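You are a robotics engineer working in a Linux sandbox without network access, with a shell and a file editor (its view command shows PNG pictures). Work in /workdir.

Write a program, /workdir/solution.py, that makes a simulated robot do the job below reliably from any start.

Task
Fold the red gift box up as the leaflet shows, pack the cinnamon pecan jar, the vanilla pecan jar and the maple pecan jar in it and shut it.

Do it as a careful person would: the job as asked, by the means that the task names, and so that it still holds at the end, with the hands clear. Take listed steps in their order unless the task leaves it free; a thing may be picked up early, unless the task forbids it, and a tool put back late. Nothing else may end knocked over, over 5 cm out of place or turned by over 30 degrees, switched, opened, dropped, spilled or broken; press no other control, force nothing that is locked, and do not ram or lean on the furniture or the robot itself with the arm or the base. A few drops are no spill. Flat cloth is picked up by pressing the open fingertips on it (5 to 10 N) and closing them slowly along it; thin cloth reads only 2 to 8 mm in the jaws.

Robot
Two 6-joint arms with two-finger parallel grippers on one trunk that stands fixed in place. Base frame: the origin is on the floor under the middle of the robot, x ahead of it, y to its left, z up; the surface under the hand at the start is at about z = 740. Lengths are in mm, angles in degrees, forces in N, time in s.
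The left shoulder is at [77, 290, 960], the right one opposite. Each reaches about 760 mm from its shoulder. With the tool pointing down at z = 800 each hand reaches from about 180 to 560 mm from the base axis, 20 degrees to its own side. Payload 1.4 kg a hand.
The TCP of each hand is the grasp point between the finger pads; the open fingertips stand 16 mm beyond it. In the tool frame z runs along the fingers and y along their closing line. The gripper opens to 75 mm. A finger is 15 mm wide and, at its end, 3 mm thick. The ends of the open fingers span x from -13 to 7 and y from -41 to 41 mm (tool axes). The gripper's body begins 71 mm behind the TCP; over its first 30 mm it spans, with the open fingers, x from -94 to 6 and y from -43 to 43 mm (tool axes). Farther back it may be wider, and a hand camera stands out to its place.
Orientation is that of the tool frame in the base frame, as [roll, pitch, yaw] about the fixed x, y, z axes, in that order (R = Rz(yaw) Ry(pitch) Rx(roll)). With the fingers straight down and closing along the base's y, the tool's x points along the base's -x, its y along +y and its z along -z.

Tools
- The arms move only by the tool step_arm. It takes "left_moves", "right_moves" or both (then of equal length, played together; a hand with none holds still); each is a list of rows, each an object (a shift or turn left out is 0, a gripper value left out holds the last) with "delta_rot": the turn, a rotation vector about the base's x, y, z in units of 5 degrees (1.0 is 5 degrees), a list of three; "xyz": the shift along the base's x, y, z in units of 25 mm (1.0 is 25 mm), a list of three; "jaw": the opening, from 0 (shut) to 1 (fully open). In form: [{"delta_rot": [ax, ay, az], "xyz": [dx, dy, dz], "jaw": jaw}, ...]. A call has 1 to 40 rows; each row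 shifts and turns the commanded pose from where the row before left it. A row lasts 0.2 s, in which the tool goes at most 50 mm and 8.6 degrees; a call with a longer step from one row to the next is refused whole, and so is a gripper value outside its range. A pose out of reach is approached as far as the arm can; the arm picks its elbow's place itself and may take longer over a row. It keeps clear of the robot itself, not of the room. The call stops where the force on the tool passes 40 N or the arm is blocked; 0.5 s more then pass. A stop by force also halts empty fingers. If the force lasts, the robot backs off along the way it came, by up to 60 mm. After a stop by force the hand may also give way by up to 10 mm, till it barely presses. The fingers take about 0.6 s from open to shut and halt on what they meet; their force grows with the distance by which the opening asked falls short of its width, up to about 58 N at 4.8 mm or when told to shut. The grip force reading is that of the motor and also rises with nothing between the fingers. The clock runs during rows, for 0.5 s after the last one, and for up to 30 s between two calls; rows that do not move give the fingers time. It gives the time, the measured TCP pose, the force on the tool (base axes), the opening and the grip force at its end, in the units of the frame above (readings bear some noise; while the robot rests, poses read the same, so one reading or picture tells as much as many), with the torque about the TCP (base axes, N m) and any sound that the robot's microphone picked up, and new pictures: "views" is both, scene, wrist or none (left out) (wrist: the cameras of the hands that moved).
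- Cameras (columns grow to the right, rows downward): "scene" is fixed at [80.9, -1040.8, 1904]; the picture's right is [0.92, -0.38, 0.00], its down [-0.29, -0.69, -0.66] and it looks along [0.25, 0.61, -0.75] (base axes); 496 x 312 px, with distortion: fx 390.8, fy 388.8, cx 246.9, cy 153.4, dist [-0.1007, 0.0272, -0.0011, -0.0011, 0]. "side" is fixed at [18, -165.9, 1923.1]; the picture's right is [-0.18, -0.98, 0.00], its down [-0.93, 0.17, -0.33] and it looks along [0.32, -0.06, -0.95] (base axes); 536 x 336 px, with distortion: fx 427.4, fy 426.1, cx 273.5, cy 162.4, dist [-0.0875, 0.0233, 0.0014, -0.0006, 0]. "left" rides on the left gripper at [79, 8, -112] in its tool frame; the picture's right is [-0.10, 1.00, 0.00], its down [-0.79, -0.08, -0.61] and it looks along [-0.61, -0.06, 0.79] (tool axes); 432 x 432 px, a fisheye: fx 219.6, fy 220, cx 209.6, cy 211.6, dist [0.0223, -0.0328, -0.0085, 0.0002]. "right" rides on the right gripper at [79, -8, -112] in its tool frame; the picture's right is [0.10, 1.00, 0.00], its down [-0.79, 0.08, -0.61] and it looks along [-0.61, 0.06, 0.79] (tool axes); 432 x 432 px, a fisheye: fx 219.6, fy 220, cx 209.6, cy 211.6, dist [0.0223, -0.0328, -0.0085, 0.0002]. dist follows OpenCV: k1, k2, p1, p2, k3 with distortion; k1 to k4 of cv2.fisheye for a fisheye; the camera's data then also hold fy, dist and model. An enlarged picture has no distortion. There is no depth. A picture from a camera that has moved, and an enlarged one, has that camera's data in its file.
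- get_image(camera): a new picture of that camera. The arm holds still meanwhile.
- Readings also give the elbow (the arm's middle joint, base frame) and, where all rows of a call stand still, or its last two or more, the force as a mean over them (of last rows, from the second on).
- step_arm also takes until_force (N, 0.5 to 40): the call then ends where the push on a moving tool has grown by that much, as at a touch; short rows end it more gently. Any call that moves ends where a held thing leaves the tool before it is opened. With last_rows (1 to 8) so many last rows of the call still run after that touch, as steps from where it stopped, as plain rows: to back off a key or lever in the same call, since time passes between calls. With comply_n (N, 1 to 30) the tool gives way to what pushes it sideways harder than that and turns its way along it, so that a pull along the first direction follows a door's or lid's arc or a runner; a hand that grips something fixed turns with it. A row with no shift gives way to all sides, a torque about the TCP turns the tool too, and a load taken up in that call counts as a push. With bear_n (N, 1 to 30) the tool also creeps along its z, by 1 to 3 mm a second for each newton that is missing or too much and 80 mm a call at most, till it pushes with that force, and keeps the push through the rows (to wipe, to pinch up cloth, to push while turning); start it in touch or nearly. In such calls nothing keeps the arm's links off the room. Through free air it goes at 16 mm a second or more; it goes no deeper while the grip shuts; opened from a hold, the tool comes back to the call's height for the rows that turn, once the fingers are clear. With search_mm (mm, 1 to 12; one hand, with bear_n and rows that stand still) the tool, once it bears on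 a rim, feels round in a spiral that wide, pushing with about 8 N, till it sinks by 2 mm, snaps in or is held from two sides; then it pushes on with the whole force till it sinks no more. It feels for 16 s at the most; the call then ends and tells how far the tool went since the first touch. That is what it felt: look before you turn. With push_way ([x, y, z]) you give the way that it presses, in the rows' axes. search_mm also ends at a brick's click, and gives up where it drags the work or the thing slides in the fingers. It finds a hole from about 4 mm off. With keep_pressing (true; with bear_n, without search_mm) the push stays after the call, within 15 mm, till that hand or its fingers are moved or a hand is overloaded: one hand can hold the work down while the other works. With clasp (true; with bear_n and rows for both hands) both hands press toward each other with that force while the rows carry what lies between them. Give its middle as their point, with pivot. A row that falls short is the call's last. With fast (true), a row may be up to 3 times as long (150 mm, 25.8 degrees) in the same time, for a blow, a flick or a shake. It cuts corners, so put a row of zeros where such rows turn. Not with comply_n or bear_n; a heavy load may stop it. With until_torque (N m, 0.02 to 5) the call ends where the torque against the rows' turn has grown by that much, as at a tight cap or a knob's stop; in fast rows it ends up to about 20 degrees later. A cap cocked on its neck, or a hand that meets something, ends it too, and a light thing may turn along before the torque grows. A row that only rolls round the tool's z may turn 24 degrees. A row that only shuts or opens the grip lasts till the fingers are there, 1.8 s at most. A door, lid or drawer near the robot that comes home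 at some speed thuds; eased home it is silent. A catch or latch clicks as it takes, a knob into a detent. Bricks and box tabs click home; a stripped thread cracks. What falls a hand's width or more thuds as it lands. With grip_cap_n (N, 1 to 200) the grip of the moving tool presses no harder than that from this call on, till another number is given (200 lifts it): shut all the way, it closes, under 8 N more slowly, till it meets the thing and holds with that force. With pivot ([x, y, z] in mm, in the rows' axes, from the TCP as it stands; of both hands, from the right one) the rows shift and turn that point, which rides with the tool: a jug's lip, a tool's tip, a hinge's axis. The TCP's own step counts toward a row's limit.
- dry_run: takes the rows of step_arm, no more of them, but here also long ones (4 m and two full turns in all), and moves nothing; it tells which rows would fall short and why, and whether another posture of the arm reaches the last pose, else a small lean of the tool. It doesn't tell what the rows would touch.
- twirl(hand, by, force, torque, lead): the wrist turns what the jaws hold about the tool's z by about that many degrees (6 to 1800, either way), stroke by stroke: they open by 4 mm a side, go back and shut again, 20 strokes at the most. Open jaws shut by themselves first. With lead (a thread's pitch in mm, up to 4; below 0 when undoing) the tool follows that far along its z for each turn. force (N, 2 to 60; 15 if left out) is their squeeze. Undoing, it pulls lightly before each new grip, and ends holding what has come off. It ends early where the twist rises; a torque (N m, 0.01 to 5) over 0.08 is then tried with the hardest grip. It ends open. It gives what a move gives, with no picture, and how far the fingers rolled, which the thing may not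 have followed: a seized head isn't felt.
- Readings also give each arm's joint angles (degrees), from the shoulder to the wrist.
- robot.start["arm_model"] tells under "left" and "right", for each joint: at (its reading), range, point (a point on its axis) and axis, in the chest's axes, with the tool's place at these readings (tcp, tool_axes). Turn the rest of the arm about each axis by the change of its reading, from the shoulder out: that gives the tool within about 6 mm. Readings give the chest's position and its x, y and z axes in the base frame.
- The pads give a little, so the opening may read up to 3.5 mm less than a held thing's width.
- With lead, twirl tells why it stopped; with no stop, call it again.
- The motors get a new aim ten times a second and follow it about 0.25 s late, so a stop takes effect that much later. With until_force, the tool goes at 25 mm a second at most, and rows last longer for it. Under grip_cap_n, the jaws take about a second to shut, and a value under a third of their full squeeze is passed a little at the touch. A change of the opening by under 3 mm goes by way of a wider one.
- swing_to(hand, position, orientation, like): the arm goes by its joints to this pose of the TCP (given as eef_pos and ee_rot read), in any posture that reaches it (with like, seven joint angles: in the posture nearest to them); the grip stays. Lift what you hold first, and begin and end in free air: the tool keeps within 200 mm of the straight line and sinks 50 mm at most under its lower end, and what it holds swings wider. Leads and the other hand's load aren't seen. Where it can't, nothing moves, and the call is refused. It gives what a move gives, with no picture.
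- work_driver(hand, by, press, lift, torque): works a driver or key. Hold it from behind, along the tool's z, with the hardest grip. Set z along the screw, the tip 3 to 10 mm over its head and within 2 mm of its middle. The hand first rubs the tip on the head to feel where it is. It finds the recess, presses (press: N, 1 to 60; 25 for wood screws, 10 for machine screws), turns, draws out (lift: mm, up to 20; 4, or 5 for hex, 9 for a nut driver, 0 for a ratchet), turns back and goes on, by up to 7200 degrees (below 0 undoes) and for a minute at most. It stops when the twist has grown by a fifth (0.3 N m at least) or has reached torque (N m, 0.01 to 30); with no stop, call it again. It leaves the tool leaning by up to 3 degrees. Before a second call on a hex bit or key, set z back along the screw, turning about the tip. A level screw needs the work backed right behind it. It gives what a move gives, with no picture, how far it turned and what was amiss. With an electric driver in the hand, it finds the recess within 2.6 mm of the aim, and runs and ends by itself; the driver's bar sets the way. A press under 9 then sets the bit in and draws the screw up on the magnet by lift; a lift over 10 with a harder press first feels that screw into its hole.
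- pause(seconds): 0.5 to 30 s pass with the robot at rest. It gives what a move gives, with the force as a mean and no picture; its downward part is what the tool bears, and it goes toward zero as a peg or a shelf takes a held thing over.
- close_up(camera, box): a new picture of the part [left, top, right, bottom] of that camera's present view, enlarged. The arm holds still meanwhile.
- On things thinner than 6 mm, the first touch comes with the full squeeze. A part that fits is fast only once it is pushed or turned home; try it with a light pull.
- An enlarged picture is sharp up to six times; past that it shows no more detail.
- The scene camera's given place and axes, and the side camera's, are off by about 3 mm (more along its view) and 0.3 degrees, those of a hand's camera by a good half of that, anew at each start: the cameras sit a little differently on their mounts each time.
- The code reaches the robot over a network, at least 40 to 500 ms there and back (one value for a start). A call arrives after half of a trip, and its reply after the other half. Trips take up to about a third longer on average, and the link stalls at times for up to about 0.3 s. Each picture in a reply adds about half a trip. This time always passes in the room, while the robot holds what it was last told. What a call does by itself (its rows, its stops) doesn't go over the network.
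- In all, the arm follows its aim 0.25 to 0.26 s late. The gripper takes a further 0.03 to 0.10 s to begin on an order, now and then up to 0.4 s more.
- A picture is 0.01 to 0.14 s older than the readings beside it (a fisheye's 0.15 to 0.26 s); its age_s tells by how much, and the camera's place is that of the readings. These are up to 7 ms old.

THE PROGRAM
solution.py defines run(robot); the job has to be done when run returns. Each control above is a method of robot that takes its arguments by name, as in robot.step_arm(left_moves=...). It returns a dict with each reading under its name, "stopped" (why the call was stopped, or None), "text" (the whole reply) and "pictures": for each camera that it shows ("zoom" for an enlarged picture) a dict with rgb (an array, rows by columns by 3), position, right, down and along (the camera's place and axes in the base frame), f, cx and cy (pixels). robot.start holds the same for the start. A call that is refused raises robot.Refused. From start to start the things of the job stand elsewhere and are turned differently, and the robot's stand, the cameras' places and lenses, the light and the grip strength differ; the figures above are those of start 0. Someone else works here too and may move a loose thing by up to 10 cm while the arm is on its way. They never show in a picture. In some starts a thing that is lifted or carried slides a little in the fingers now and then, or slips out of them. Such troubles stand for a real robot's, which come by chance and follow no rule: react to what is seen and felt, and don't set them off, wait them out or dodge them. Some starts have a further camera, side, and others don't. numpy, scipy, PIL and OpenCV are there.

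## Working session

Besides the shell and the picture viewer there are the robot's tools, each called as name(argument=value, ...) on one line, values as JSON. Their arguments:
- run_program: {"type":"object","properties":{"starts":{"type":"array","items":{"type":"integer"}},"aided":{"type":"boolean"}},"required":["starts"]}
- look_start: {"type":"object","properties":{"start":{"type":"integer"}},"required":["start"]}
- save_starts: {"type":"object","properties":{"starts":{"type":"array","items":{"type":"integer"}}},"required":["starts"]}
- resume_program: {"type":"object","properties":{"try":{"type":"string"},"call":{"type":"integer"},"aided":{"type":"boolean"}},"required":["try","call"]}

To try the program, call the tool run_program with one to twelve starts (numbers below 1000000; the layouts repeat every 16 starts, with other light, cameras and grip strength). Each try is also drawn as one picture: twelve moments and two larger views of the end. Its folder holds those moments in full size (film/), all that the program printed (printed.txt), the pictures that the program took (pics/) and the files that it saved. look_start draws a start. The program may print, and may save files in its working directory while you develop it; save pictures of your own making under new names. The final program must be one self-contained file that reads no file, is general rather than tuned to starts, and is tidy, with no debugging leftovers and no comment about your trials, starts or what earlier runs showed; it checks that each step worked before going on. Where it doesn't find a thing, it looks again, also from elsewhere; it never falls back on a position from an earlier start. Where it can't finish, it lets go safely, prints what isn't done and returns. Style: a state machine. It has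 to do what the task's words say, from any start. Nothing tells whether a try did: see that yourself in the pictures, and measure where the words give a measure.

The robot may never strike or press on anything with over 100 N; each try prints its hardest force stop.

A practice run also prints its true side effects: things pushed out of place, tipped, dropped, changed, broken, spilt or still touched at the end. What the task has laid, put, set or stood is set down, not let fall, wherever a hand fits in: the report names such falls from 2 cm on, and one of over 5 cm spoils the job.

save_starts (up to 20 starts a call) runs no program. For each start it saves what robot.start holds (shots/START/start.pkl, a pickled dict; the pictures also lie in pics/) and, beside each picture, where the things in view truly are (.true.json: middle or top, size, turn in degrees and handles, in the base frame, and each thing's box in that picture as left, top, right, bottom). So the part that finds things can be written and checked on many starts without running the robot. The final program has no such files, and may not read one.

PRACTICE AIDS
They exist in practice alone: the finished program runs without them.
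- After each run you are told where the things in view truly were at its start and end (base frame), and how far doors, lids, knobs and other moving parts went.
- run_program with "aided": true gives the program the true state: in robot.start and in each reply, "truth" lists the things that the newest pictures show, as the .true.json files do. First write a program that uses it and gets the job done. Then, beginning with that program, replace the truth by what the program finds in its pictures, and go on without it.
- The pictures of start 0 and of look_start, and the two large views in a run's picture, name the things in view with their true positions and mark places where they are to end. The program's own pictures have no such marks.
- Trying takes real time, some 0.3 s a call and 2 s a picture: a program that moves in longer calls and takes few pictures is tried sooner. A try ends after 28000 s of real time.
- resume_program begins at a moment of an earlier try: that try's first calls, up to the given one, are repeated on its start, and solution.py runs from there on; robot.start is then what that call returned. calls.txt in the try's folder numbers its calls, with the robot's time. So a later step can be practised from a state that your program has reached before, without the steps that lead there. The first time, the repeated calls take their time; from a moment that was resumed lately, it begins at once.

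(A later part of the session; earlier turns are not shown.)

```bash
cd /workdir; cat src/c_vision.py src/d_table.py
```

```text
# ---------------------------------------------------------------- seeing the box

def sample(image, pixels):
    return cv2.remap(image, pixels[..., 0].astype('f4'), pixels[..., 1].astype('f4'), cv2.INTER_LINEAR)


class View:
    """A picture with its camera, and which of its pixels show red card or the bare table."""

    def __init__(self, picture):
        self.rgb = np.asarray(picture['rgb']).astype('f4')
        self.position = vec(*picture['position'])
        u, _, vt = np.linalg.svd(np.array([picture['right'], picture['down'], picture['along']], float).T)
        self.axes = u @ vt
        self.focal = vec(picture['f'], picture.get('fy', picture['f']))
        self.centre = vec(picture['cx'], picture['cy'])
        self.fisheye = picture.get('model') == 'fisheye'
        self.distortion = vec(*picture.get('dist', np.zeros(5)))

        red, green, blue = cv2.split(self.rgb)
        light = red + green + blue + 30
        self.excess = red - 2 * green + blue
        self.redness = self.excess / light
        tint = cv2.blur(np.dstack([self.redness, (red - blue) / light]), (3, 3))
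        greenish = (tint[..., 0] < -0.03) & (light > 270)
        table_tint = np.median(tint[greenish], 0) if greenish.any() else vec(-0.1, 0)
        self.card = (tint[..., 0] > 0.17) & (light > 70)
        self.table = (np.abs(tint - table_tint) < (0.045, 0.07)).all(-1) & (light > 200)
        self.table_pallor = np.median(self.rgb[self.table].min(1)) if self.table.any() else 120

    def to_pixels(self, rays):
        """Where rays, given in the camera's axes, fall in the picture."""
        k = self.distortion
        if self.fisheye:
            radius = np.hypot(rays[..., 0], rays[..., 1]) + 1e-9
            angle = np.minimum(np.arctan2(radius, rays[..., 2]), 1.35)
            bent = angle * np.polyval([*k[::-1], 1], angle ** 2)
            return rays[..., :2] * (bent / radius)[..., None] * self.focal + self.centre
        depth = np.maximum(rays[..., 2], 1e-3)
        x, y = rays[..., 0] / depth, rays[..., 1] / depth
        square = np.minimum(x * x + y * y, 2.5)
        gain = np.polyval([k[4], k[1], k[0], 1], square)
        return np.stack([x * gain + 2 * k[2] * x * y + k[3] * (square + 2 * x * x),
                         y * gain + 2 * k[3] * x * y + k[2] * (square + 2 * y * y)], -1) * self.focal + self.centre

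    def project(self, points):
        return self.to_pixels((np.asarray(points, float) - self.position) @ self.axes)

    def rays(self, pixels):
        """The pixels' lines of sight in the base frame."""
        def ray(plane):
            if not self.fisheye:
                return unit(np.c_[plane, np.ones(len(plane))])
            angle = np.linalg.norm(plane, axis=1, keepdims=True)
            return np.c_[unit(plane) * np.sin(angle), np.cos(angle)]

        plane = (pixels - self.centre) / self.focal
        for _ in range(8):
            plane = plane + (pixels - self.to_pixels(ray(plane))) / self.focal
        return ray(plane) @ self.axes.T

    def displaced(self, shift, turn):
        view = copy.copy(self)
        view.position, view.axes = self.position + shift, rotation(turn) @ self.axes
        return view

    def silhouette(self, outline):
        """The half-size mask of the panels with these outline points."""
        mask = np.zeros(self.card[::2, ::2].shape, np.uint8)
        for polygon in np.split(np.round(self.project(outline) * 8).astype('i4'), EDGE_SPLITS):
            cv2.fillPoly(mask, [polygon], 1, shift=4)
        return mask.astype(bool)


def outline_of(box):
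    return on_panels(box.panel_poses(), EDGE_PANEL, EDGE_POINT)


def overlap(views, box):
    """How well the box covers the red in the views and leaves the table bare: 1 at best."""
    outline, score = outline_of(box), 0.0
    for view in views:
        mask, card, table = view.silhouette(outline), view.card[::2, ::2], view.table[::2, ::2]
        score += (np.count_nonzero(mask & card) - np.count_nonzero(mask & table)) / (np.count_nonzero(card) + 50)
    return score / len(views)


def rough_place(views, box, reach, tries=60):
    """Shifts and turns the box to where it best covers the red; reach is the first step's size."""
    simplex = box.pose + np.vstack([ZERO, np.diag([reach, reach, reach / 3])])
    best = minimize(lambda pose: -overlap(views, box.moved(pose)), box.pose, method='Nelder-Mead',
                    options={'initial_simplex': simplex, 'maxfev': tries, 'xatol': 0.7, 'fatol': 1})
    return box.moved((best.x[0], best.x[1], wrap(best.x[2])))


def rough_angles(views, box, creases):
    """Tries each of these creases over its whole range, with a slight preference for where it is."""
    expected = box
    for name in list(creases) * 2:
        trials = [box.folded({name: angle}) for angle in expected[name] + np.arange(-132, 133, 6) if -45 < angle < 125]
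        box = max(trials, key=lambda trial: overlap(views, trial) - 2e-4 * min(abs(trial[name] - expected[name]), 30))
    return box


def search_box(views, box):
    """Looks for the box all over the middle of the table, at any heading."""
    middle = box.local(outline_of(box)).mean(0)
    starts = [box.moved((*(vec(x, y, 0) - rz(yaw) @ middle)[:2], yaw))
              for x in (340, 420, 500) for y in range(-240, 241, 80) for yaw in range(-180, 180, 30)]
    starts.sort(key=lambda start: -overlap(views, start))
    by_heading = {start.yaw: start for start in starts[::-1]}
    best = max((rough_place(views, start, 35, 45) for start in by_heading.values()), key=lambda b: overlap(views, b))
    return rough_place(views, best, 12)


def align_view(view, box):
    """The view moved so that the box it shows lies roughly where the box is."""
    seen = rough_place([view], box, 20)
    return view.displaced(box.world(seen.local(view.position)) - view.position, wrap(box.yaw - seen.yaw) * UP)


def match_outline(view, box, radius):
    """Points of the box's outline, each with the edge of the red that lies within radius pixels of it."""
    poses = box.panel_poses()
    facing = np.sign(((view.position - poses[1]) * poses[0][:, :, 2]).sum(1))
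    points = EDGE_POINT + np.outer(facing[EDGE_PANEL], HALF_CARD * UP)
    places = on_panels(poses, EDGE_PANEL, points)
    pixels = view.project(places)
    along = view.project(on_panels(poses, EDGE_PANEL, points + np.cross(EDGE_NORMAL, UP))) - pixels
    outward = view.project(on_panels(poses, EDGE_PANEL, points + EDGE_NORMAL)) - pixels
    normals = unit(along[:, ::-1] * (1, -1))
    normals *= np.sign((outward * normals).sum(1))[:, None]

    shown = (pixels > 4).all(1) & (pixels < np.array(view.card.shape[::-1]) - 5).all(1)
    shown &= (places - view.position) @ view.axes[:, 2] > 20
    if view.fisheye:
        shown &= np.linalg.norm(pixels - view.centre, axis=1) < 0.98 * view.focal[0]
    kept = np.flatnonzero(shown)
    for beyond in (1.5, 4):
        kept = kept[~meets_card(box, view.position, view.rays(pixels[kept] + beyond * normals[kept]))]
    pixels, normals = pixels[kept], normals[kept]
    if not len(kept):
        return kept, points[kept], pixels, normals

    steps = np.arange(-radius - 2.5, radius + 2.51, 0.5)
    lines = pixels[:, None] + steps[None, :, None] * normals[:, None]
    excess, redness, green = (sample(image, lines) for image in (view.excess, view.redness, view.rgb[..., 1]))
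    is_edge = (redness[:, :-10] > 0.17) & (redness[:, 10:] < 0.08)
    is_edge &= green[:, 10:] > np.maximum(1.2 * green[:, :-10], 70)
    strength = redness[:, 3:-7] - redness[:, 7:-3] - 0.002 * np.abs(steps[5:-5])
    rows, first = np.arange(len(kept)), np.argmax(np.where(is_edge, strength, -9), 1)
    drops = np.maximum(-np.diff(excess[rows[:, None], first[:, None] + np.arange(11)]), 0) ** 2 + 1e-6
    offsets = steps[first] + drops @ (np.arange(10) * 0.5 + 0.25) / drops.sum(1)
    found = is_edge[rows, first]
    return EDGE_PANEL[kept[found]], points[kept[found]], (pixels + normals * offsets[:, None])[found], normals[found]


Fit = namedtuple('Fit', 'box views covariances hits')


def fit_outline(views, box, box_spread, view_spreads, radii=(12, 8, 5, 3, 3)):
    """Refines the box and the cameras' places from the outline.

    box_spread is how far x, y, yaw and each crease may be off, view_spreads the same as
    (mm, degrees) for each camera. hits counts the outline points that agree in each view.
    """
    size = 3 + len(CREASES)
    prior = np.r_[box.pose, [box[name] for name in CREASES], np.zeros(6 * len(views))]
    spread = np.r_[box_spread, np.repeat(np.ravel(view_spreads), 3)]
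    free = np.flatnonzero(spread)

    def unpack(state):
        return (Box(*state[:3], dict(zip(CREASES, state[3:size]))),
                [view.displaced(*change) for view, change in zip(views, state[size:].reshape(-1, 2, 3))])

    def misses(state, matches):
        trial, cameras = unpack(state)
        poses = trial.panel_poses()
        return [((camera.project(on_panels(poses, panels, points)) - edges) * normals).sum(1)
                for camera, (panels, points, edges, normals) in zip(cameras, matches)]

    state = prior.copy()
    for radius in radii:
        trial, cameras = unpack(state)
        matches = [match_outline(camera, trial, radius) for camera in cameras]
        miss = np.concatenate(misses(state, matches))
        jacobian = np.stack([(np.concatenate(misses(state + 0.01 * change, matches)) - miss) / 0.01
                             for change in np.eye(len(state))[free]], 1)
        step = np.zeros(len(free))
        for scale in radius / (1 + 0.7 * np.arange(8)):
            weights = (3 / radius) ** 2 / (1 + ((miss + jacobian @ step) / scale) ** 2)
            normal = jacobian.T @ (jacobian * weights[:, None]) + np.diag(spread[free] ** -2.0)
            step = np.linalg.solve(normal, -jacobian.T @ (weights * miss) - (state - prior)[free] / spread[free] ** 2)
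        state[free] += step
    covariance = np.zeros((len(state), len(state)))
    covariance[np.ix_(free, free)] = np.linalg.inv(normal)
    return Fit(*unpack(state), [covariance[k:k + 6, k:k + 6] for k in range(size, len(state), 6)],
               [int((np.abs(miss) < 1.5).sum()) for miss in misses(state, matches)])


def spreads(box, slide, loose=()):
    """How far the box's place and each crease may be off what is believed of them."""
    return np.r_[slide, slide, slide / 3, [12 if name in loose else 1.5 if box[name] else 0 for name in CREASES]]


# ---------------------------------------------------------------- seeing the jars and the table

JARS = ('cinnamon', 'vanilla', 'maple')
JAR_RADIUS, JAR_HEIGHT, LABEL_RADIUS = 24, 43, 18
WAYS = np.array([cos_sin(angle) for angle in range(0, 360, 24)])
Lid = namedtuple('Lid', 'jar spot score')


def grid(low, high, cell, height):
    """Points that cover a rectangle at a height over the table."""
    x, y = np.meshgrid(np.arange(low[0], high[0], cell), np.arange(low[1], high[1], cell), indexing='ij')
    return np.stack([x, y, np.full(x.shape, TABLE + height)], -1).astype(float)


def name_lid(view, middle):
    """The jar whose lid the view shows at that point, by the colour round its pale label, or None."""
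    def ring(image, radius):
        return sample(image, view.project(middle + radius * np.c_[WAYS, np.zeros(len(WAYS))])[None])[0]

    label, rim = ring(view.rgb, LABEL_RADIUS - 4), ring(view.rgb, JAR_RADIUS - 3)
    paper = np.median(label, 0)
    even = np.sort(label.min(1))[2] > 0.78 * paper.min() and ring(view.rgb, 6)[:, 1].mean() > 0.75 * paper[1]
    standing = ring((view.table | view.card).astype('f4'), JAR_RADIUS + 9).mean() > 0.25
    if not (even and standing and paper.min() > max(0.72 * paper.max(), 0.95 * view.table_pallor)):
        return None
    red, green, blue = np.median(rim, 0) / paper
    if red < 0.85 * green:
        return 'maple'
    if green > 0.65:
        return 'cinnamon' if blue < 0.82 * green else 'vanilla'
    return None


def find_lids(view, low=(130, -640), high=(800, 640), height=JAR_HEIGHT, cell=2.0):
    """The jar lids within a rectangle: pale discs in a yellow, white or green rim."""
    points = grid(low, high, cell, height)
    pale = cv2.blur(sample(view.rgb, view.project(points)).min(-1), (2, 2))

    def ring(radius):
        return np.array([np.roll(pale, tuple(np.round(-way * radius / cell).astype(int)), (0, 1)) for way in WAYS])

    lids = []
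    for radius in (LABEL_RADIUS, JAR_RADIUS):
        inner, outer = ring(radius - 3.5), ring(radius + 3.5)
        contrast = np.sort((inner - outer) / (inner + 40), 0)[2]
        count, labels = cv2.connectedComponents((contrast > 0.06).astype(np.uint8))
        for label in range(1, count):
            weights = contrast[labels == label]
            middle = np.average(points[labels == label], 0, weights ** 2) - vec(cell, cell, 0) / 2
            jar = name_lid(view, middle)
            if jar and len(weights) > 2 and (jar == 'vanilla') == (radius == JAR_RADIUS):
                flank = middle + JAR_RADIUS * unit((view.position - middle) * (1, 1, 0)) - 28 * UP
                nuts, top = sample(view.rgb[..., 1], view.project([[flank, middle + vec(12, 0, 0)]]))[0]
                lids.append(Lid(jar, middle[:2], weights.max() * (1 if nuts < 0.6 * top else 0.3)))
    return lids


def find_jars(views):
    """For each jar that the views show, the spot on which they agree best."""
    lids = [lid for view in views for lid in find_lids(view)]
    spots = {}
    for jar in ('maple', 'cinnamon', 'vanilla'):
        own = [lid for lid in lids
               if lid.jar == jar and all(np.linalg.norm(lid.spot - spot) > 35 for spot in spots.values())]
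        groups = [[other for other in own if np.linalg.norm(other.spot - lid.spot) < 25] for lid in own]
        if groups:
            best = max(groups, key=lambda group: sum(lid.score for lid in group))
            spots[jar] = np.average([lid.spot for lid in best], 0, [lid.score for lid in best])
    return spots


class TableMap:
    """The table top and the things on it, other than the blank and the jars."""
    LOW, HIGH, CELL = vec(100, -700), vec(860, 700), 4

    def __init__(self, views, box, jars):
        points = grid(self.LOW, self.HIGH, self.CELL, 0)
        self.spots = points[..., :2]
        bare = np.any([sample(view.table.astype('f4'), view.project(points)) > 0.9 for view in views], 0)
        bare = cv2.medianBlur(bare.astype(np.uint8), 5)
        blank = np.zeros_like(bare)
        for polygon in np.split(self.cells(outline_of(box)[:, :2])[:, ::-1].astype('i4'), EDGE_SPLITS):
            cv2.fillPoly(blank, [polygon], 1)
        blank = cv2.dilate(blank, np.ones((5, 5), np.uint8))
        _, parts = cv2.connectedComponents(cv2.morphologyEx(bare | blank, cv2.MORPH_OPEN, np.ones((5, 5), np.uint8)))
        joined = parts == parts[tuple(self.cells(box.pose[:2]))]
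        top = cv2.fillConvexPoly(np.zeros_like(bare), cv2.convexHull(cv2.findNonZero(bare * joined)), 1)
        self.inland = self.distances(top)
        things = (self.inland > 12) & (bare == 0) & (blank == 0)
        for spot in jars.values():
            things &= np.linalg.norm(self.spots - spot, axis=-1) > JAR_RADIUS + 16
        things = cv2.morphologyEx(things.astype(np.uint8), cv2.MORPH_OPEN, np.ones((6, 6), np.uint8))
        self.free = self.distances(1 - things)
        self.front = self.spots[top.sum(1) > 0.6 * top.sum(1).max(), 0, 0].min()

    def distances(self, mask):
        return cv2.distanceTransform(mask, cv2.DIST_L2, 5).clip(max=1000) * self.CELL

    def cells(self, spots):
        return np.clip(np.round((spots - self.LOW) / self.CELL), 0, np.array(self.spots.shape[:2]) - 1).astype(int)

    def clearance(self, spots, jars=()):
        """How far each spot is from the nearest thing, counting jars at the given spots."""
        cells = self.cells(spots)
        return np.min([self.free[cells[..., 0], cells[..., 1]]]
                      + [np.linalg.norm(spots - jar, axis=-1) - JAR_RADIUS for jar in jars], 0)
```

```bash
cd /workdir; cat src/e_rig.py; cat dev/hooks.py
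```

```text
# ---------------------------------------------------------------- moving the hands

class Trouble(Exception):
    """A step cannot go on as planned."""


Goal = namedtuple('Goal', 'position axes jaw push')
TIP = (0, 0, 16)


def goal(place, hand, point, out=0, back=0, spin=0, jaw=0, on=TIP, push=ZERO):
    """Puts the tool's point `on` at a point of the place; all is mirrored for the right hand.

    The hand leans out to its own side and back toward the robot, and spins about its fingers.
    """
    mirror = vec(1, hand.side, 1)
    axes = place.axes @ rx(-hand.side * out) @ ry(-back) @ rz(hand.side * spin) @ DOWN
    return Goal(place.world(mirror * point) - axes @ (mirror * on), axes, jaw, place.axes @ (mirror * push))


class Hand:
    """One arm: where it reads, where it truly is and where it was last sent.

    The readings' error is modelled as six joint offsets, a shift and the sag of two wrist joints.
    """
    ERROR_MEAN = np.r_[np.zeros(9), 1, 1.5]
    ERROR_SPREAD = vec(1.5, 1.5, 1.5, 4, 4, 4, 15, 15, 15, 1.5, 1.5)
    JOINT_STIFFNESS = vec(250, 350, 330, 13, 12.5, 10) * 1000

    def __init__(self, name, start):
        self.name, self.tag, self.side = name, name[0].upper(), 1 if name == 'left' else -1
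        self.arm = Arm(start['arm_model'][name], start['chest position'])
        self.errors, self.nudge = np.zeros(11), ZERO
        self.information = np.diag(self.ERROR_SPREAD ** -2.0)
        self.evidence = self.information @ self.ERROR_MEAN
        self.update(start)
        self.command, self.bias = self.reading, np.zeros(6)
        self.goal = Goal(*self.pose(), self.opening, ZERO)

    def update(self, reply):
        roll, pitch, yaw = reply[self.name + '_ee_rot']
        self.reading = vec(*reply[self.name + '_eef_pos']), rz(yaw) @ ry(pitch) @ rx(roll)
        self.joints = vec(*reply[self.name + '_joint angles'])[Arm.JOINTS]
        self.force = vec(*reply[self.name + '_force'])
        self.opening = reply[self.name + '_opening']

    def wrist_load(self, joints):
        place, axes, points, ways = self.arm.forward(joints)
        weight_at = place + axes @ vec(-44, 0, -130)
        return 0.0069 * (ways[3:5] * np.cross(weight_at - points[3:5], -UP)).sum(1)

    def offsets(self, joints):
        return self.errors[:6] + np.r_[0, 0, 0, self.errors[9:] * self.wrist_load(joints), 0]

    def pose(self):
        """The tool's true place and axes."""
        joints = self.arm.inverse(*self.reading, self.joints)[0]
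        read, true = self.arm.forward(joints), self.arm.forward(joints + self.offsets(joints))
        position = self.reading[0] + true[0] - read[0] + self.errors[6:9] + self.nudge
        return position, true[1] @ read[1].T @ self.reading[1]

    def view(self, picture):
        """A picture of this hand's camera, from where the camera truly is."""
        view, (position, axes) = View(picture), self.pose()
        turn = axes @ self.reading[1].T
        return view.displaced(position + turn @ (view.position - self.reading[0]) - view.position, turn_of(turn))

    def learn(self, believed, found, covariance):
        """Takes in that the camera stood at `found` rather than at `believed`."""
        position, turn = self.pose()[0], turn_of(found.axes @ believed.axes.T)
        seen = found.position + rotation(turn) @ (position - believed.position)
        place, _, points, ways = self.arm.forward(self.joints + self.offsets(self.joints))
        by_joint = np.vstack([np.radians(np.cross(ways, place - points).T), ways.T])
        slopes = np.c_[by_joint, np.eye(6)[:, :3], by_joint[:, 3:5] * self.wrist_load(self.joints)]
        weighted = slopes.T @ np.linalg.inv(np.diag(vec(1, 1, 1, 0.25, 0.25, 0.25) ** 2) + covariance)
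        self.information += weighted @ slopes
        self.evidence += weighted @ (np.r_[seen - position + self.nudge, turn] + slopes @ self.errors)
        self.errors = np.linalg.solve(self.information, self.evidence)
        self.nudge = self.nudge + seen - self.pose()[0]
        self.learnt = np.r_[seen - position, turn]  #dev

    def encode(self, target):
        """A goal as numbers that can be blended: place, lean, spin, opening and push."""
        lean = unit(np.cross(UP, -target.axes[:, 2])) * np.degrees(np.arccos(np.clip(-target.axes[2, 2], -1, 1)))
        upright = rotation(-lean) @ target.axes @ DOWN
        spin = wrap(np.degrees(np.arctan2(upright[1, 0], upright[0, 0])) + 40 * self.side) - 40 * self.side
        return np.r_[target.position, lean[:2], spin, target.jaw, target.push]

    def advance(self, code, joints):
        """Makes the encoded goal this hand's; gives the command's shift and turn, and the joints there."""
        self.goal = Goal(code[:3], rotation((*code[3:5], 0)) @ rz(code[5]) @ DOWN, code[6], code[7:])
        offsets, position = self.offsets(joints), self.goal.position - self.errors[6:9] - self.nudge
        joints, miss = self.arm.inverse(position, self.goal.axes, joints + offsets, offsets)
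        joints = joints - self.offsets(joints)
        place, axes, points, ways = self.arm.forward(joints)
        give = np.cross(ways, place + axes @ TIP - points) @ self.goal.push / self.JOINT_STIFFNESS
        place, axes = self.arm.forward(joints + np.degrees(give))[:2]
        before, self.command = self.command, (place + self.bias[:3], rotation(self.bias[3:]) @ axes)
        return self.command[0] - before[0], turn_of(self.command[1] @ before[1].T), joints, miss


Row = namedtuple('Row', 'leg moves goals')


class Rig:
    """Both hands, moved along paths of true poses, and what they know of the box."""

    def __init__(self, robot):
        self.robot = robot
        self.hands = self.left, self.right = [Hand(name, robot.start) for name in ('left', 'right')]
        self.fixed_cameras = [name for name in ('scene', 'side') if name in robot.start['pictures']]
        self.box = None
        self.clicks = 0

    def other(self, hand):
        return self.right if hand is self.left else self.left

    def plan(self, paths, step, turn):
        """Cuts the paths into rows; nothing is changed if one of them is out of reach."""
        rows, joints = [], {hand: hand.joints for hand in paths}
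        before = {hand: (hand.goal, hand.command) for hand in paths}
        for leg, targets in enumerate(zip(*paths.values())):
            starts = np.array([hand.encode(hand.goal) for hand in paths])
            spans = np.array([hand.encode(target) for hand, target in zip(paths, targets)]) - starts
            lengths = [np.linalg.norm(spans[:, k:k + 3], axis=1) / most for k, most in ((0, step), (3, turn), (7, 8))]
            for share in np.linspace(0, 1, max(int(np.max(lengths) + 0.99), 1) + 1)[1:]:
                changes = {}
                for hand, code in zip(paths, starts + share * spans):
                    *changes[hand], joints[hand], miss = hand.advance(code, joints[hand])
                    if miss > 12:
                        note('miss', hand.name, code, joints[hand])  #dev
                        for each in paths:
                            each.goal, each.command = before[each]
                        raise Trouble(f'the {hand.name} hand cannot reach')
                parts = 1 + int(max(max(np.linalg.norm(shift) / 49, np.linalg.norm(twist) / 8.5)
                                    for shift, twist in changes.values()))
                moves = {hand: {'xyz': (shift / 25 / parts).tolist(), 'delta_rot': (twist / 5 / parts).tolist(),
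                                'jaw': float(np.clip(hand.goal.jaw / 75, 0, 1))}
                         for hand, (shift, twist) in changes.items()}
                rows += [Row(leg, moves, {hand: (hand.goal, hand.command) for hand in paths})] * parts
        return rows

    def go(self, paths, step=35, turn=8, resumes=4, **options):
        """Plays each hand's list of goals, the lists together."""
        legs = max(len(path) for path in paths.values())
        paths = {hand: list(path) + [path[-1]] * (legs - len(path)) for hand, path in paths.items()}
        rows = self.plan(paths, step, turn)
        for first in range(0, len(rows), 40):
            batch = rows[first:first + 40]
            reply = self.robot.step_arm(
                **{hand.name + '_moves': [row.moves[hand] for row in batch] for hand in paths}, **options)
            self.take(reply)
            if not reply['stopped'] and 'out of reach' not in reply['text']:
                continue
            row = batch[min(int(re.search(r'row (\d+)', reply['text'] + ' row 1')[1]), len(batch)) - 1]
            let_slip = 'left the tool' in (reply['stopped'] or '')
            for hand in paths:
                hand.goal, hand.command = row.goals[hand]
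                if reply['stopped']:
                    hand.command = hand.reading
                if not let_slip:
                    hand.goal, hand.bias = Goal(*hand.pose(), hand.goal.jaw, ZERO), np.zeros(6)
            if not (let_slip and resumes):
                raise Trouble(reply['stopped'] or 'out of reach')
            return self.go({hand: path[row.leg:] for hand, path in paths.items()}, step, turn, resumes - 1, **options)

    def take(self, reply):
        for hand in self.hands:
            hand.update(reply)
        self.clicks += sum(line.count('click') for line in reply['text'].split('\n') if 'heard' in line)

    def settle(self, hands):
        """Takes up what the hands rest short of their goals."""
        for _ in range(3):
            paths = {}
            for hand in hands:
                position, axes = hand.pose()
                error = np.r_[hand.goal.position - position, turn_of(hand.goal.axes @ axes.T)]
                if np.abs(error[:3]).max() > 1 or np.abs(error[3:]).max() > 1.5:
                    hand.bias = hand.bias + 0.9 * np.clip(error, -15, 15)
                    paths[hand] = [hand.goal]
            if not paths:
                break
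            self.go(paths)

    def shift(self, hands, by=ZERO, jaw=None, push=None, **options):
        self.go({hand: [Goal(hand.goal.position + by, hand.goal.axes, hand.goal.jaw if jaw is None else jaw,
                             hand.goal.push if push is None else push)] for hand in hands}, **options)

    def travel(self, goals, height):
        """Goes up, over at a height that clears the work, and down."""
        def raised(target):
            lack = TABLE + height - (target.position + target.axes @ TIP)[2]
            return target._replace(position=target.position + max(lack, 0) * UP, push=ZERO)

        self.go({hand: [raised(hand.goal), raised(target), target] for hand, target in goals.items()})

    def land(self, hands, drop, force):
        """Sets the fingertips down by drop and presses with that force."""
        self.shift(hands, -drop * UP, step=6)
        self.shift(hands, push=-min(force, 16) * UP)
        for _ in range(6):
            off = [hand for hand in hands if abs(force - hand.force[2]) > 2.5]
            if not off:
                break
            self.go({hand: [hand.goal._replace(
                position=hand.goal.position + UP * np.clip((hand.force[2] + hand.goal.push[2]) / 2.2, -4, 5),
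                push=-force * UP)] for hand in off})

    def view(self, hand):
        return hand.view(self.robot.get_image(camera=hand.name)['pictures'][hand.name])

    def fixed_views(self):
        return [View(self.robot.get_image(camera=name)['pictures'][name]) for name in self.fixed_cameras]

    def measure(self, hands, views, box, slide, loose=(), view_spread=(3, 1)):
        """Fits the box to the hands' views and corrects the hands by it. Gives None if it does not fit."""
        fit = fit_outline(views, box, spreads(box, slide, loose), [view_spread] * len(views))
        good = [hits > 30 and overlap([view], fit.box) > 0.55 for view, hits in zip(fit.views, fit.hits)]
        for k in np.flatnonzero(good):
            hands[k].learn(views[k], fit.views[k], fit.covariances[k])
        seen(self, hands, views, box, fit, good, slide, loose)  #dev
        return fit.box if any(good) else None

    def aim(self, hands):
        """Brings the hands to their goals as their cameras show the box, which must not have moved."""
        if self.measure(hands, [self.view(hand) for hand in hands], self.box, 0, view_spread=(5, 2)) is None:
            raise Trouble('the box is not where it was')
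        self.shift(hands)
        self.settle(hands)

    def approach(self, goals, height):
        self.travel(goals, height)
        self.aim(list(goals))

    def glance(self, hands, expected):
        """Measures the named creases, and where the box lies, from where the hands are."""
        views = [self.view(hand) for hand in hands]
        box = self.measure(hands, views, rough_angles(views, self.box.folded(expected), expected), 3, expected)
        if box is None:
            raise Trouble('the box is not where it was')
        self.box = box

    def watch(self, expected=None):
        """Raises both hands beside the box and measures where it lies and the named creases."""
        expected = expected or {}
        stand = Place(np.clip(self.box.x, 340, 440), np.clip(self.box.y, -110, 110), 0)
        self.travel({hand: goal(stand, hand, (-10, 165, 225), 25, 12, -90, 75) for hand in self.hands}, 130)
        views = [self.view(hand) for hand in self.hands]
        box = self.box.folded(expected)
        for search in (False, True):
            if search:
                box = search_box(views + self.fixed_views(), box)
            rough = rough_place(views, rough_angles(views, rough_place(views, box, 15), expected), 5)
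            found = self.measure(self.hands, views, rough, 10, expected)
            if found is not None:
                self.box = found
                return views
        raise Trouble('the box is not to be seen')



# ---- dev hooks
import pickle, time, os, traceback, builtins
np.set_printoptions(precision=1, suppress=True, linewidth=200)
LOG = open('log.txt', 'w'); G = type('G', (), {})
def note(*a): LOG.write('  ' + ' '.join(str(np.round(x, 1)) if isinstance(x, (list, np.ndarray)) else str(x) for x in a) + '\n'); LOG.flush()
def print(*a): note('!!', *a)
NAMES = {'front wall': 'front', 'back wall': 'back', 'lid': 'lid', 'tuck flap': 'flap'}
for _a, _b in (('left', 'L'), ('right', 'R')):
    NAMES.update({_a + ' ' + k: v + _b for k, v in {'outer wall': 'outer', 'wall top': 'top', 'inner wall': 'inner', 'front ear': 'front_ear', 'back ear': 'back_ear', 'lid wing': 'wing'}.items()})
def ints(v): return ','.join('%d' % round(x) for x in v)
def short(k): return k.replace('front_ear', 'fe').replace('back_ear', 'be')
class Spy:
    def __init__(s, robot): s._r = robot; s.start = robot.start; s.Refused = robot.Refused; s.n = 0; s.T = {}; s.t = 0; s.note(robot.start)
    def note(s, r):
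        s.t = r.get('time') or s.t
        for t in r.get('truth') or []: s.T[t['name']] = t
        for line in (r.get('text') or '').split('\n'):
            if 'heard' in line or line and not line.startswith(('taken', 'time', 'left_', 'right_', 'chest', 'left joints', 'right joints', 'truth', 'stops so far')) and 'picture' not in line[:40] and 'times; it has' not in line: note(' >', s.n, line[:200])
    def __getattr__(s, k):
        def f(**kw):
            if k == 'step_arm': s.T = {}
            r = getattr(s._r, k)(**kw); s.n += 1; s.note(r); return r
        return f
    def angles(s): return {NAMES[k[13:]]: t['now'] for k, t in s.T.items() if k[13:] in NAMES}
    def pose(s):
        t = s.T.get('red gift box'); return t and vec(t['centre'][0], t['centre'][1], wrap(t['yaw'] + 90), t['tilt'])
def slim(v): return dict(rgb=cv2.imencode('.png', v.rgb.astype('u1'))[1], position=v.position, right=v.axes[:, 0], down=v.axes[:, 1], along=v.axes[:, 2], f=v.focal[0], fy=v.focal[1], cx=v.centre[0], cy=v.centre[1], model='fisheye' if v.fisheye else 'x', dist=v.distortion)
def shot(tag, v, box=None):
    im = v.rgb.astype('u1')[..., ::-1].copy()
    if box is not None:
        for u in v.project(outline_of(box)): cv2.circle(im, (int(round(u[0])), int(round(u[1]))), 0, (255, 255, 0))
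    cv2.imwrite('%04d_%s.jpg' % (G.spy.n, tag.replace(' ', '-')), im)
def seen(rig, hands, views, prior, fit, good, slide, loose):
    sp = G.spy; A = sp.angles(); p = sp.pose(); b = fit.box
    for t in 'LR':
        if 'inner' + t in A: A['inner' + t] += A.pop('top' + t, b['top' + t]) - b['top' + t]
    an = ' '.join('%s=%d%s' % (short(k), round(b[k]), '/%d' % round(A[k]) if k in A else '') for k in CREASES if k in loose or k in A and abs(A[k] - b[k]) > 5)
    hs = ' '.join('%s%d/%.2f%s' % (h.tag, n, overlap([v], b), '(%s)' % ints(h.learnt[:3]) if g else 'BAD') for h, n, v, g in zip(hands, fit.hits, fit.views, good))
    note(sp.n, 'look' if slide else 'aim', ints(b.pose) if slide else '', '' if p is None else 'err %s%s' % (ints(wrap(b.pose - p[:3])), ' tilt %d' % p[3] if p[3] > 1.5 else ''), hs, an)
    pickle.dump(([slim(v) for v in views], prior.pose, prior.angles, slide, list(loose), p, A), open('%04d_fit.pkl' % sp.n, 'wb'))
    for h, v in zip(hands, fit.views): shot(('look' if slide else 'aim') + h.tag, v, b)
def tell(hands, tag, camera=None):
    rig = G.job.rig; box = rig.box; o = ''
    for h in rig.hands if hands is rig else hands:
        p, R = h.pose(); p = p + R @ TIP
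        o += ' | %s %s e %s F %s o%.1f' % (h.tag, ints(box.local(p)), ints((p - h.goal.position - h.goal.axes @ TIP) @ box.axes), ints(h.force @ box.axes), h.opening)
    if camera: shot(tag, rig.view(camera)); o += ' ' + ' '.join('%s=%d' % (k, v) for k, v in G.spy.angles().items() if k in ('lid', 'flap', 'back'))
    note(G.spy.n, tag + o)
def true_jar(jar):
    t = G.spy.T.get(jar + ' pecan jar'); return ints(t['centre']) if t else '?'
def seen_jar(rig, jar, view, spot, lids):
    note(G.spy.n, jar, 'at', ints(spot), 'true', true_jar(jar), 'seen', ' '.join('%s %s %.2f' % (l.jar, ints(l.spot), l.score) for l in lids)); shot('jar', view); pickle.dump((slim(view), spot), open('%04d_jar.pkl' % G.spy.n, 'wb'))
def surveyed(job, views):
    note(G.spy.n, 'jars', ' '.join('%s %s (%s)' % (j, ints(s), true_jar(j)) for j, s in job.jars.items())); pickle.dump([slim(v) for v in views], open('%04d_survey.pkl' % G.spy.n, 'wb'))
def mapped(job):
    t = job.table; im = np.dstack([t.inland > 0, (t.inland > 0) & (t.free > 0), (t.inland > 0) & (t.free > 0)]).astype('u1') * 200
    for b, c in ((job.rig.box, (0, 0, 255)), (Box(*job.work.pose), (0, 128, 0))): im[tuple(t.cells(outline_of(b)[:, :2]).T)] = c
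    for s in job.jars.values(): cv2.circle(im, tuple(int(v) for v in t.cells(s)[::-1]), 6, (0, 128, 255))
    cv2.imwrite('map.png', im[::-1, ::-1]); note('work', job.work.pose, 'front', t.front)
class Stop(BaseException): pass
def enter(job, state, troubled):
    LOG.write('# %d %s t=%d real=%d\n' % (G.spy.n, state, G.spy.t, time.time() - G.t0)); LOG.flush()
    job.rig.robot = None; pickle.dump((job, state, troubled, G.spy.n), open('s%d.pkl' % G.spy.n, 'wb')); job.rig.robot = G.spy
    if troubled:
        G.troubles += 1
        for h in job.rig.hands: shot('trouble' + h.tag, job.rig.view(h))
        shot('trouble', View(G.spy.get_image(camera='scene')['pictures']['scene'])); tell(job.rig, 'trouble')
    if state == UNTIL or G.troubles > TROUBLES: raise Stop
def run(robot):
    sp = G.spy = Spy(robot); G.t0 = time.time(); G.troubles = 0; state = 'find_blank'; troubled = False
    if SAVED:
        job, state, troubled, sp.n = pickle.load(open('/workdir/runs/%s.pkl' % SAVED, 'rb')); job.rig.robot = sp; job.rig.take(sp.pause(seconds=.5)); job.visits.clear()
    else: job = Job(sp); job.rig.fixed_cameras = ['scene']
    G.job = job
    try:
        if troubled: job.recover(state)
        state = job.run(state)
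    except Stop: state = 'stopped'
    except Exception: note(traceback.format_exc()); state = 'crashed'
    LOG.write('# END %s t=%d real=%d cpu=%d\n' % (state, sp.t, time.time() - G.t0, time.process_time())); LOG.flush()
```

```bash
cd /workdir; cat src/f_fold.py
```

```text
# ---------------------------------------------------------------- folding

EAR_X, BOX_X = 365, 425
BLANK_EDGE = EDGE_POINT[::3]


def choose_work_place(table):
    """Where to lay the blank: near the middle, on the table, and with room for the hands at its sides."""
    def cost(place):
        stands = (place, Place(EAR_X, place.y, 0))
        blank = min(table.clearance(stand.world(BLANK_EDGE)[:, :2]).min() for stand in stands)
        hands = table.clearance(stands[1].world([(x, y, 0) for x in (0, 50) for y in (238, -238)])[:, :2]).min()
        return place.y ** 2 + 20 * place.x + 100 * max(18 - blank, 0) ** 2 + 4 * max(90 - hands, 0) ** 2

    nearest = np.clip(table.front + 143, 400, 440)
    return min((Place(x, y, 0) for x in np.arange(nearest, 441, 10) for y in range(-130, 131, 5)), key=cost)


def plan_slide(table, box, target):
    """Poses that take the flat blank to the target past the things on the table."""
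    span = target.pose - box.pose

    def route(shares, detour):
        via = box.pose + span * shares + vec(0, detour, 0)
        return np.r_[np.linspace(box.pose, via, 9), np.linspace(via, target.pose, 9)[1:]]

    def cost(poses):
        edges = np.array([Place(*pose).world(BLANK_EDGE)[:, :2] for pose in poses])
        length = np.linalg.norm(np.diff(edges, axis=0), axis=-1).mean(1).sum()
        near_robot = np.maximum(150 - edges[..., 0].min(1), 0).mean()
        return length + 2 * near_robot + np.sqrt((np.maximum(16 - table.clearance(edges), 0) ** 4).sum())

    return min((route(shares, detour) for shares in itertools.product((0.5, 0, 1), repeat=3)
                for detour in (0, -40, 40)), key=cost)


def slide_blank(rig, poses):
    """Draws the flat blank along the poses with two fingertips, as far as it turns by 45 degrees."""
    poses = [pose for pose in poses if abs(pose[2] - poses[0][2]) <= 45]
    half_turn = (poses[-1][2] - poses[0][2]) / 2
    paths = {}
    for hand in rig.hands:
        grip = vec(25, 0, 3) + rz(-rig.box.yaw - half_turn) @ vec(0, 82 * hand.side, 0)
        spots = np.array([Place(*pose).world(grip) for pose in poses])
        paths[hand] = [goal(Place(*spot[:2], 0), hand, 3 * UP, 30, 20)._replace(push=4 * way - 8 * UP)
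                       for spot, way in zip(spots, unit(np.diff(spots, axis=0, prepend=spots[:1])))]
    rig.approach({hand: path[0]._replace(position=path[0].position + 15 * UP, push=ZERO)
                  for hand, path in paths.items()}, 70)
    rig.shift(rig.hands, -15 * UP, step=6)
    rig.go(paths, step=15)
    tell(rig, 'slid')  #dev
    rig.shift(rig.hands, push=-8 * UP)
    rig.shift(rig.hands, 25 * UP, push=ZERO, step=10)
    rig.box = rig.box.moved(poses[-1])


def check_grip(hands, what):
    tell(hands, 'grip ' + what)  #dev
    if min(hand.opening for hand in hands) < 0.8:
        raise Trouble(f'the fingers missed the {what}')


class Hinge:
    """A crease that lies on the table and the panel on it, as one hand works on them."""

    def __init__(self, rig, hand, name, point, outward, length, width, aside=0):
        self.box, self.hand, self.name, self.length, self.width, self.aside = rig.box, hand, name, length, width, aside
        self.point, self.outward = vec(*point, HALF_CARD), vec(*outward, 0)
        self.angle = self.box[name]
        self.bite = min((length * cos_sin(self.angle)[1] - 7.5) / cos_sin(55)[1], 18)

    def along(self, angle):
        cos, sin = cos_sin(angle)
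        return cos * self.outward + sin * UP

    def goal(self, offset, angle, jaw=0, across=0, push=ZERO):
        """The fingertips at an offset from the crease, the fingers in line with a panel at that angle.

        across picks a point between the fingertips, toward the inner one.
        """
        point = self.point + offset
        if self.outward[0]:
            return goal(self.box, self.hand, point, self.aside, 90 - angle, -90, jaw, (0, across, 16), push)
        return goal(self.box, self.hand, point, 90 - angle, self.aside, 0, jaw, (0, -across, 16), push)

    def held(self, angle, jaw=0, withdrawn=0):
        return self.goal((self.length - self.bite + withdrawn) * self.along(angle), angle, jaw)


def front_hinge(rig):
    return Hinge(rig, rig.right, 'front', (-56.5, 40), (-1, 0), 65.2, 200)


def ear_hinge(rig, hand, aside):
    return Hinge(rig, hand, 'back_ear' + hand.tag, (82, 100), (0, 1), 52, 60, aside)


def side_hinge(rig, hand):
    return Hinge(rig, hand, 'inner' + hand.tag, (0, 174), (0, 1), 64.2, 107)


def pry(rig, hinges, height):
    """Pinches flat panels between their edge and their crease and rocks them up a little."""
    hands, length = [hinge.hand for hinge in hinges], hinges[0].length
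    wide = min(length + 11, 75)
    rig.approach({hinge.hand: hinge.goal(hinge.outward * length / 2 + 10 * UP, 87.5, wide) for hinge in hinges}, height)
    above = {hand: hand.goal.position[2] for hand in hands}
    rig.land(hands, 10, 20)
    level = {hand: hand.goal.position[2] - above[hand] + 11.5 for hand in hands}
    note('level', list(level.values()))  #dev

    def play(steps, lift=0, **options):
        rig.go({hinge.hand: [hinge.goal((level[hinge.hand] + lift) * UP - hinge.outward * (gap - length) / 2, angle,
                                        gap if gap == wide else gap - 12, gap / 2, -press * UP)
                             for angle, gap, press in steps] for hinge in hinges}, **options)

    for low, top, press in ((87.5, 118, 20), (89, 120, 14), (89, 120, 12)):
        play([(low, wide, 0.7 * press)] * 2 + [(low, length, press)] * 5, grip_cap_n=12)
        play([(angle, length, press) for angle in (89, 91, 93, 96, top)], turn=4)
        tell(hands, 'rocked')  #dev
        play([(top, wide, 8)] * 2)
    play([(100, wide, 0)], lift=30, grip_cap_n=200)
    rig.glance(hands, {hinge.name: 14 for hinge in hinges})


def clamp(rig, hinges, height):
    """Takes slightly raised panels by their edges and brings them up to 55 degrees."""
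    ready, shut, lift = {}, {}, {}
    for hinge in hinges:
        def bitten(angle):
            return hinge.length * hinge.along(angle) - hinge.bite * hinge.along(55)

        tip = bitten(hinge.angle) - HALF_CARD * UP
        ready[hinge.hand] = hinge.goal(tip + hinge.outward * (5 + hinge.bite * cos_sin(55)[0]), 55, 30, -15)
        shut[hinge.hand] = [hinge.goal(tip, 55, jaw, -max(jaw, 20) / 2) for jaw in (30, 20, 20, 0)]
        lift[hinge.hand] = [hinge.goal(bitten(angle), 55, 0, -across)
                            for angle, across in np.linspace((hinge.angle, 6), (55, 0), 6)]
    rig.approach(ready, height)
    rig.go(shut, step=6, grip_cap_n=200)
    rig.go(lift)
    check_grip(list(ready), 'panel')


def bend_up(rig, hinge, top):
    """Bends a clamped panel to that angle, follows it back and lets go."""
    rest = rest_angle(top) + 4
    rig.go({hinge.hand: [hinge.held(angle) for angle in arc(55, top)]})
    tell([hinge.hand], 'bent')  #dev
    rig.go({hinge.hand: [hinge.held(angle) for angle in arc(top, rest)]
            + [hinge.held(rest, 30)] * 3 + [hinge.held(rest, 30, hinge.bite + 15)]})


def push_over(rig, hinges, top):
    """Presses standing panels over with the tips of the shut fingers, and lets them come back."""
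    def touch(hinge, angle, load, gap=0):
        radius, normal = hinge.length - 12, hinge.along(angle + 90)
        return hinge.goal(radius * hinge.along(angle) - (4.5 + gap) * normal - 3 * UP, 70,
                          push=load * normal * crease_moment(hinge.width, angle) / radius)

    rig.approach({hinge.hand: touch(hinge, hinge.angle, 0, 12) for hinge in hinges}, 85)
    rig.go({hinge.hand: [touch(hinge, angle, min(load, 1))
                         for angle, load in np.linspace((hinge.angle, 0), (top, 1.9), 16)] for hinge in hinges})
    tell(rig, 'over')  #dev
    rig.go({hinge.hand: [touch(hinge, angle, load, 10 * (1 - load) ** 3)
                         for angle, load in np.linspace((top, 0.8), (rest_angle(top), 0), 8)] for hinge in hinges})
    rig.shift([hinge.hand for hinge in hinges], 35 * UP)


def twist_front_ears(rig, place):
    """Takes both front ears, carries the blank by them to the place and bends them far in, one by one."""
    box = rig.box

    def grip(hand, angle, jaw=0, at=place):
        cos, sin = cos_sin(angle)
        point = vec(-56.5, 100, HALF_CARD) + ry(box['front'] - 90) @ vec(36 * sin, 36 * cos, 38)
        return goal(at, hand, point, back=90 - box['front'], spin=min(90 - angle, 70), jaw=jaw)

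    start = {hand: box['front_ear' + hand.tag] for hand in rig.hands}
    rig.approach({hand: grip(hand, start[hand], 60, box)._replace(position=grip(hand, start[hand], 60, box).position
                                                                  + 45 * UP) for hand in rig.hands}, 85)
    rig.shift(rig.hands, -45 * UP, step=20)
    rig.go({hand: [grip(hand, angle, jaw, box)
                   for angle, jaw in np.linspace((start[hand], 50), (max(start[hand], 20), 0), 6)]
            for hand in rig.hands}, grip_cap_n=200)
    check_grip(rig.hands, 'front ears')
    rig.go({hand: [grip(hand, angle, 0, box) for angle in arc(max(start[hand], 20), 72)] + [grip(hand, 72)]
            for hand in rig.hands})
    rig.box = box.moved(place.pose)
    for hand in rig.hands:
        rig.go({hand: [grip(hand, angle) for angle in arc(72, 163)]})
        rig.go({hand: [grip(hand, angle) for angle in arc(163, 85)]})
    rig.go({hand: [grip(hand, 85, 40)] * 3 for hand in rig.hands})


def side_point(outer, curl, reach, proud=0):
    """The point of a side's inner wall at that reach from its crease, standing proud of its outer face."""
    def ray(angle):
        return vec(0, *cos_sin(angle))

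    return (vec(0, 103.2, HALF_CARD) + 65 * ray(outer) + 6.9 * ray(outer + curl / 2)
            + reach * ray(outer + curl) + proud * ray(outer + curl - 90))


def bend_sides(rig, hinges):
    """Stands the clamped sides upright, follows them back and lets go."""
    def held(hinge, outer, curl, jaw=0, withdrawn=0):
        point = side_point(outer, curl, hinge.length - hinge.bite + withdrawn)
        return goal(hinge.box, hinge.hand, point, 90 - outer - curl, jaw=jaw)

    rig.go({hinge.hand: [held(hinge, outer, max(55 - outer, 4)) for outer in range(0, 90, 8)] for hinge in hinges})
    tell(rig, 'sides up')  #dev
    rig.go({hinge.hand: [held(hinge, outer, 8) for outer in range(80, 45, -8)]
            + [held(hinge, 48, 8, 30)] * 3 + [held(hinge, 48, 8, 30, 35)] for hinge in hinges})


def carry(rig, hands, place):
    """Takes the box, which the hands hold, to the place."""
    box = rig.box
    rig.go({hand: [hand.goal._replace(position=place.world(box.local(hand.goal.position)),
                                      axes=place.axes @ box.axes.T @ hand.goal.axes)] for hand in hands}, 15, 4)
    rig.box = box.moved(place.pose)


def raise_back_wall(rig, place):
    """Stands the back wall up by its ears; ends at the place with the right hand holding both right ears."""
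    box, left, right = rig.box, rig.left, rig.right

    def ear(hand, wall, lean, jaw=0, withdrawn=0):
        point = vec(56.5, 100, 0) + ry(-wall) @ vec(40, 0, 28) + withdrawn * ry(-lean) @ UP
        return goal(box, hand, point, back=lean, jaw=jaw)

    start = box['back']
    rig.approach({right: ear(right, start, start, 30, 40), left: ear(left, 55, 18, 30, 50)}, 125)
    rig.go({right: [ear(right, start, start, 30)]})
    rig.go({right: [ear(right, start, start)]}, grip_cap_n=200)
    check_grip([right], 'right back ear')
    rig.go({right: [ear(right, angle, angle) for angle in arc(start, 57)]})
    rig.go({left: [ear(left, 55, 18, 30)]})
    rig.go({left: [ear(left, 55, 18)]}, grip_cap_n=200)
    check_grip([left], 'left back ear')
    rig.go({right: [ear(right, 57, 57, 30)] * 3 + [ear(right, 57, 45, 30, 70), goal(box, right, (-20, 110, 140), 0, 30)]})
    rig.go({left: [ear(left, angle, angle - 37) for angle in arc(55, 89)]})
    carry(rig, [left, right], place)

    rig.go({right: [goal(rig.box, right, (-10, 110, 120), 0, 20, jaw=75)]})
    rig.box = rig.box.folded({'back': 89, **both(back_ear=90)})
    rig.glance(rig.hands, {})
    rig.travel({right: goal(rig.box, right, (2, 100, 26), 0, 30, jaw=24)}, 85)
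    rig.settle([right])
    rig.shift([right], jaw=0, grip_cap_n=10)
    rig.shift([right], -12 * UP, push=-12 * UP, step=2)
    rig.shift([right], push=-4 * UP, grip_cap_n=200)
    check_grip([right], 'right ears')
    rig.shift([left], jaw=25)
    rig.shift([left], vec(-50, 0, 70))


def roll_side(rig, hand):
    """Stands a side up, rolls its inner wall over the ears and presses till the tabs click home."""
    box = rig.box
    outer, curl = box['outer' + hand.tag], box['top' + hand.tag] + box['inner' + hand.tag]

    def touch(outer, curl, gap=0, sunk=0, press=0):
        lean = min(np.clip(105 - outer - curl, 30, 50), (180 - curl) / 2)
        point = side_point(outer, curl, 45, 1.5 + 3 * (outer + curl < 150)) + vec(20, gap, -sunk)
        if curl > 85:
            jaw = np.clip((104.2 - point[1]) / cos_sin(lean)[0], 8, 75)
        else:
            jaw = np.interp(outer + curl, (70, 140), (0, 60))
        return goal(box, hand, point, lean, 43, 0, jaw, (0, -jaw / 2, 16), -0.55 * press * UP)

    rig.travel({hand: touch(outer, curl, gap=32)}, 135)
    rig.settle([hand])
    clicks = rig.clicks
    curls = np.interp(range(7), (0, 3, 6), (curl, min(curl + 15, max(curl, 70)), max(curl, 70)))
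    rig.go({hand: [touch(*angles) for angles in zip(np.linspace(outer, 90, 7), curls)] + [touch(90, max(curl, 90))]})
    rig.go({hand: [touch(90, angle, press=3) for angle in arc(max(curl, 90), 180, step=7)]})
    for press in (22, 28, 34, 40, 46):
        rig.go({hand: [touch(90, 180, sunk=4, press=press)]}, step=3)
        tell([hand], 'press %d clicks %d' % (press, rig.clicks - clicks))  #dev
        if hand.force[2] > (20 if rig.clicks >= clicks + 2 else 30):
            break
    rig.go({hand: [touch(90, 180, sunk=4, press=10)]})
    return rig.clicks > clicks


def wall_grip(box, hand, jaw, withdrawn=0):
    """The fingers astride a side wall near its front end."""
    return goal(box, hand, (-30 - withdrawn, 100, 54 + withdrawn), 0, 40, 0, jaw)


def take_walls(rig, hands):
    rig.go({hand: [goal(rig.box, hand, (-80, 190, 160), 10, 20, -40, 36)] for hand in hands})
    rig.approach({hand: wall_grip(rig.box, hand, 36, 30) for hand in hands}, 100)
    rig.go({hand: [wall_grip(rig.box, hand, 36), wall_grip(rig.box, hand, 6)] for hand in hands}, grip_cap_n=200)


def leave_walls(rig, hands):
    rig.shift(hands, jaw=26, push=ZERO)
    rig.shift(hands, vec(-30, 0, 80))
    rig.go({hand: [goal(rig.box, hand, (-70, 170, 170), 10, 20, -40, 36)] for hand in hands})
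```

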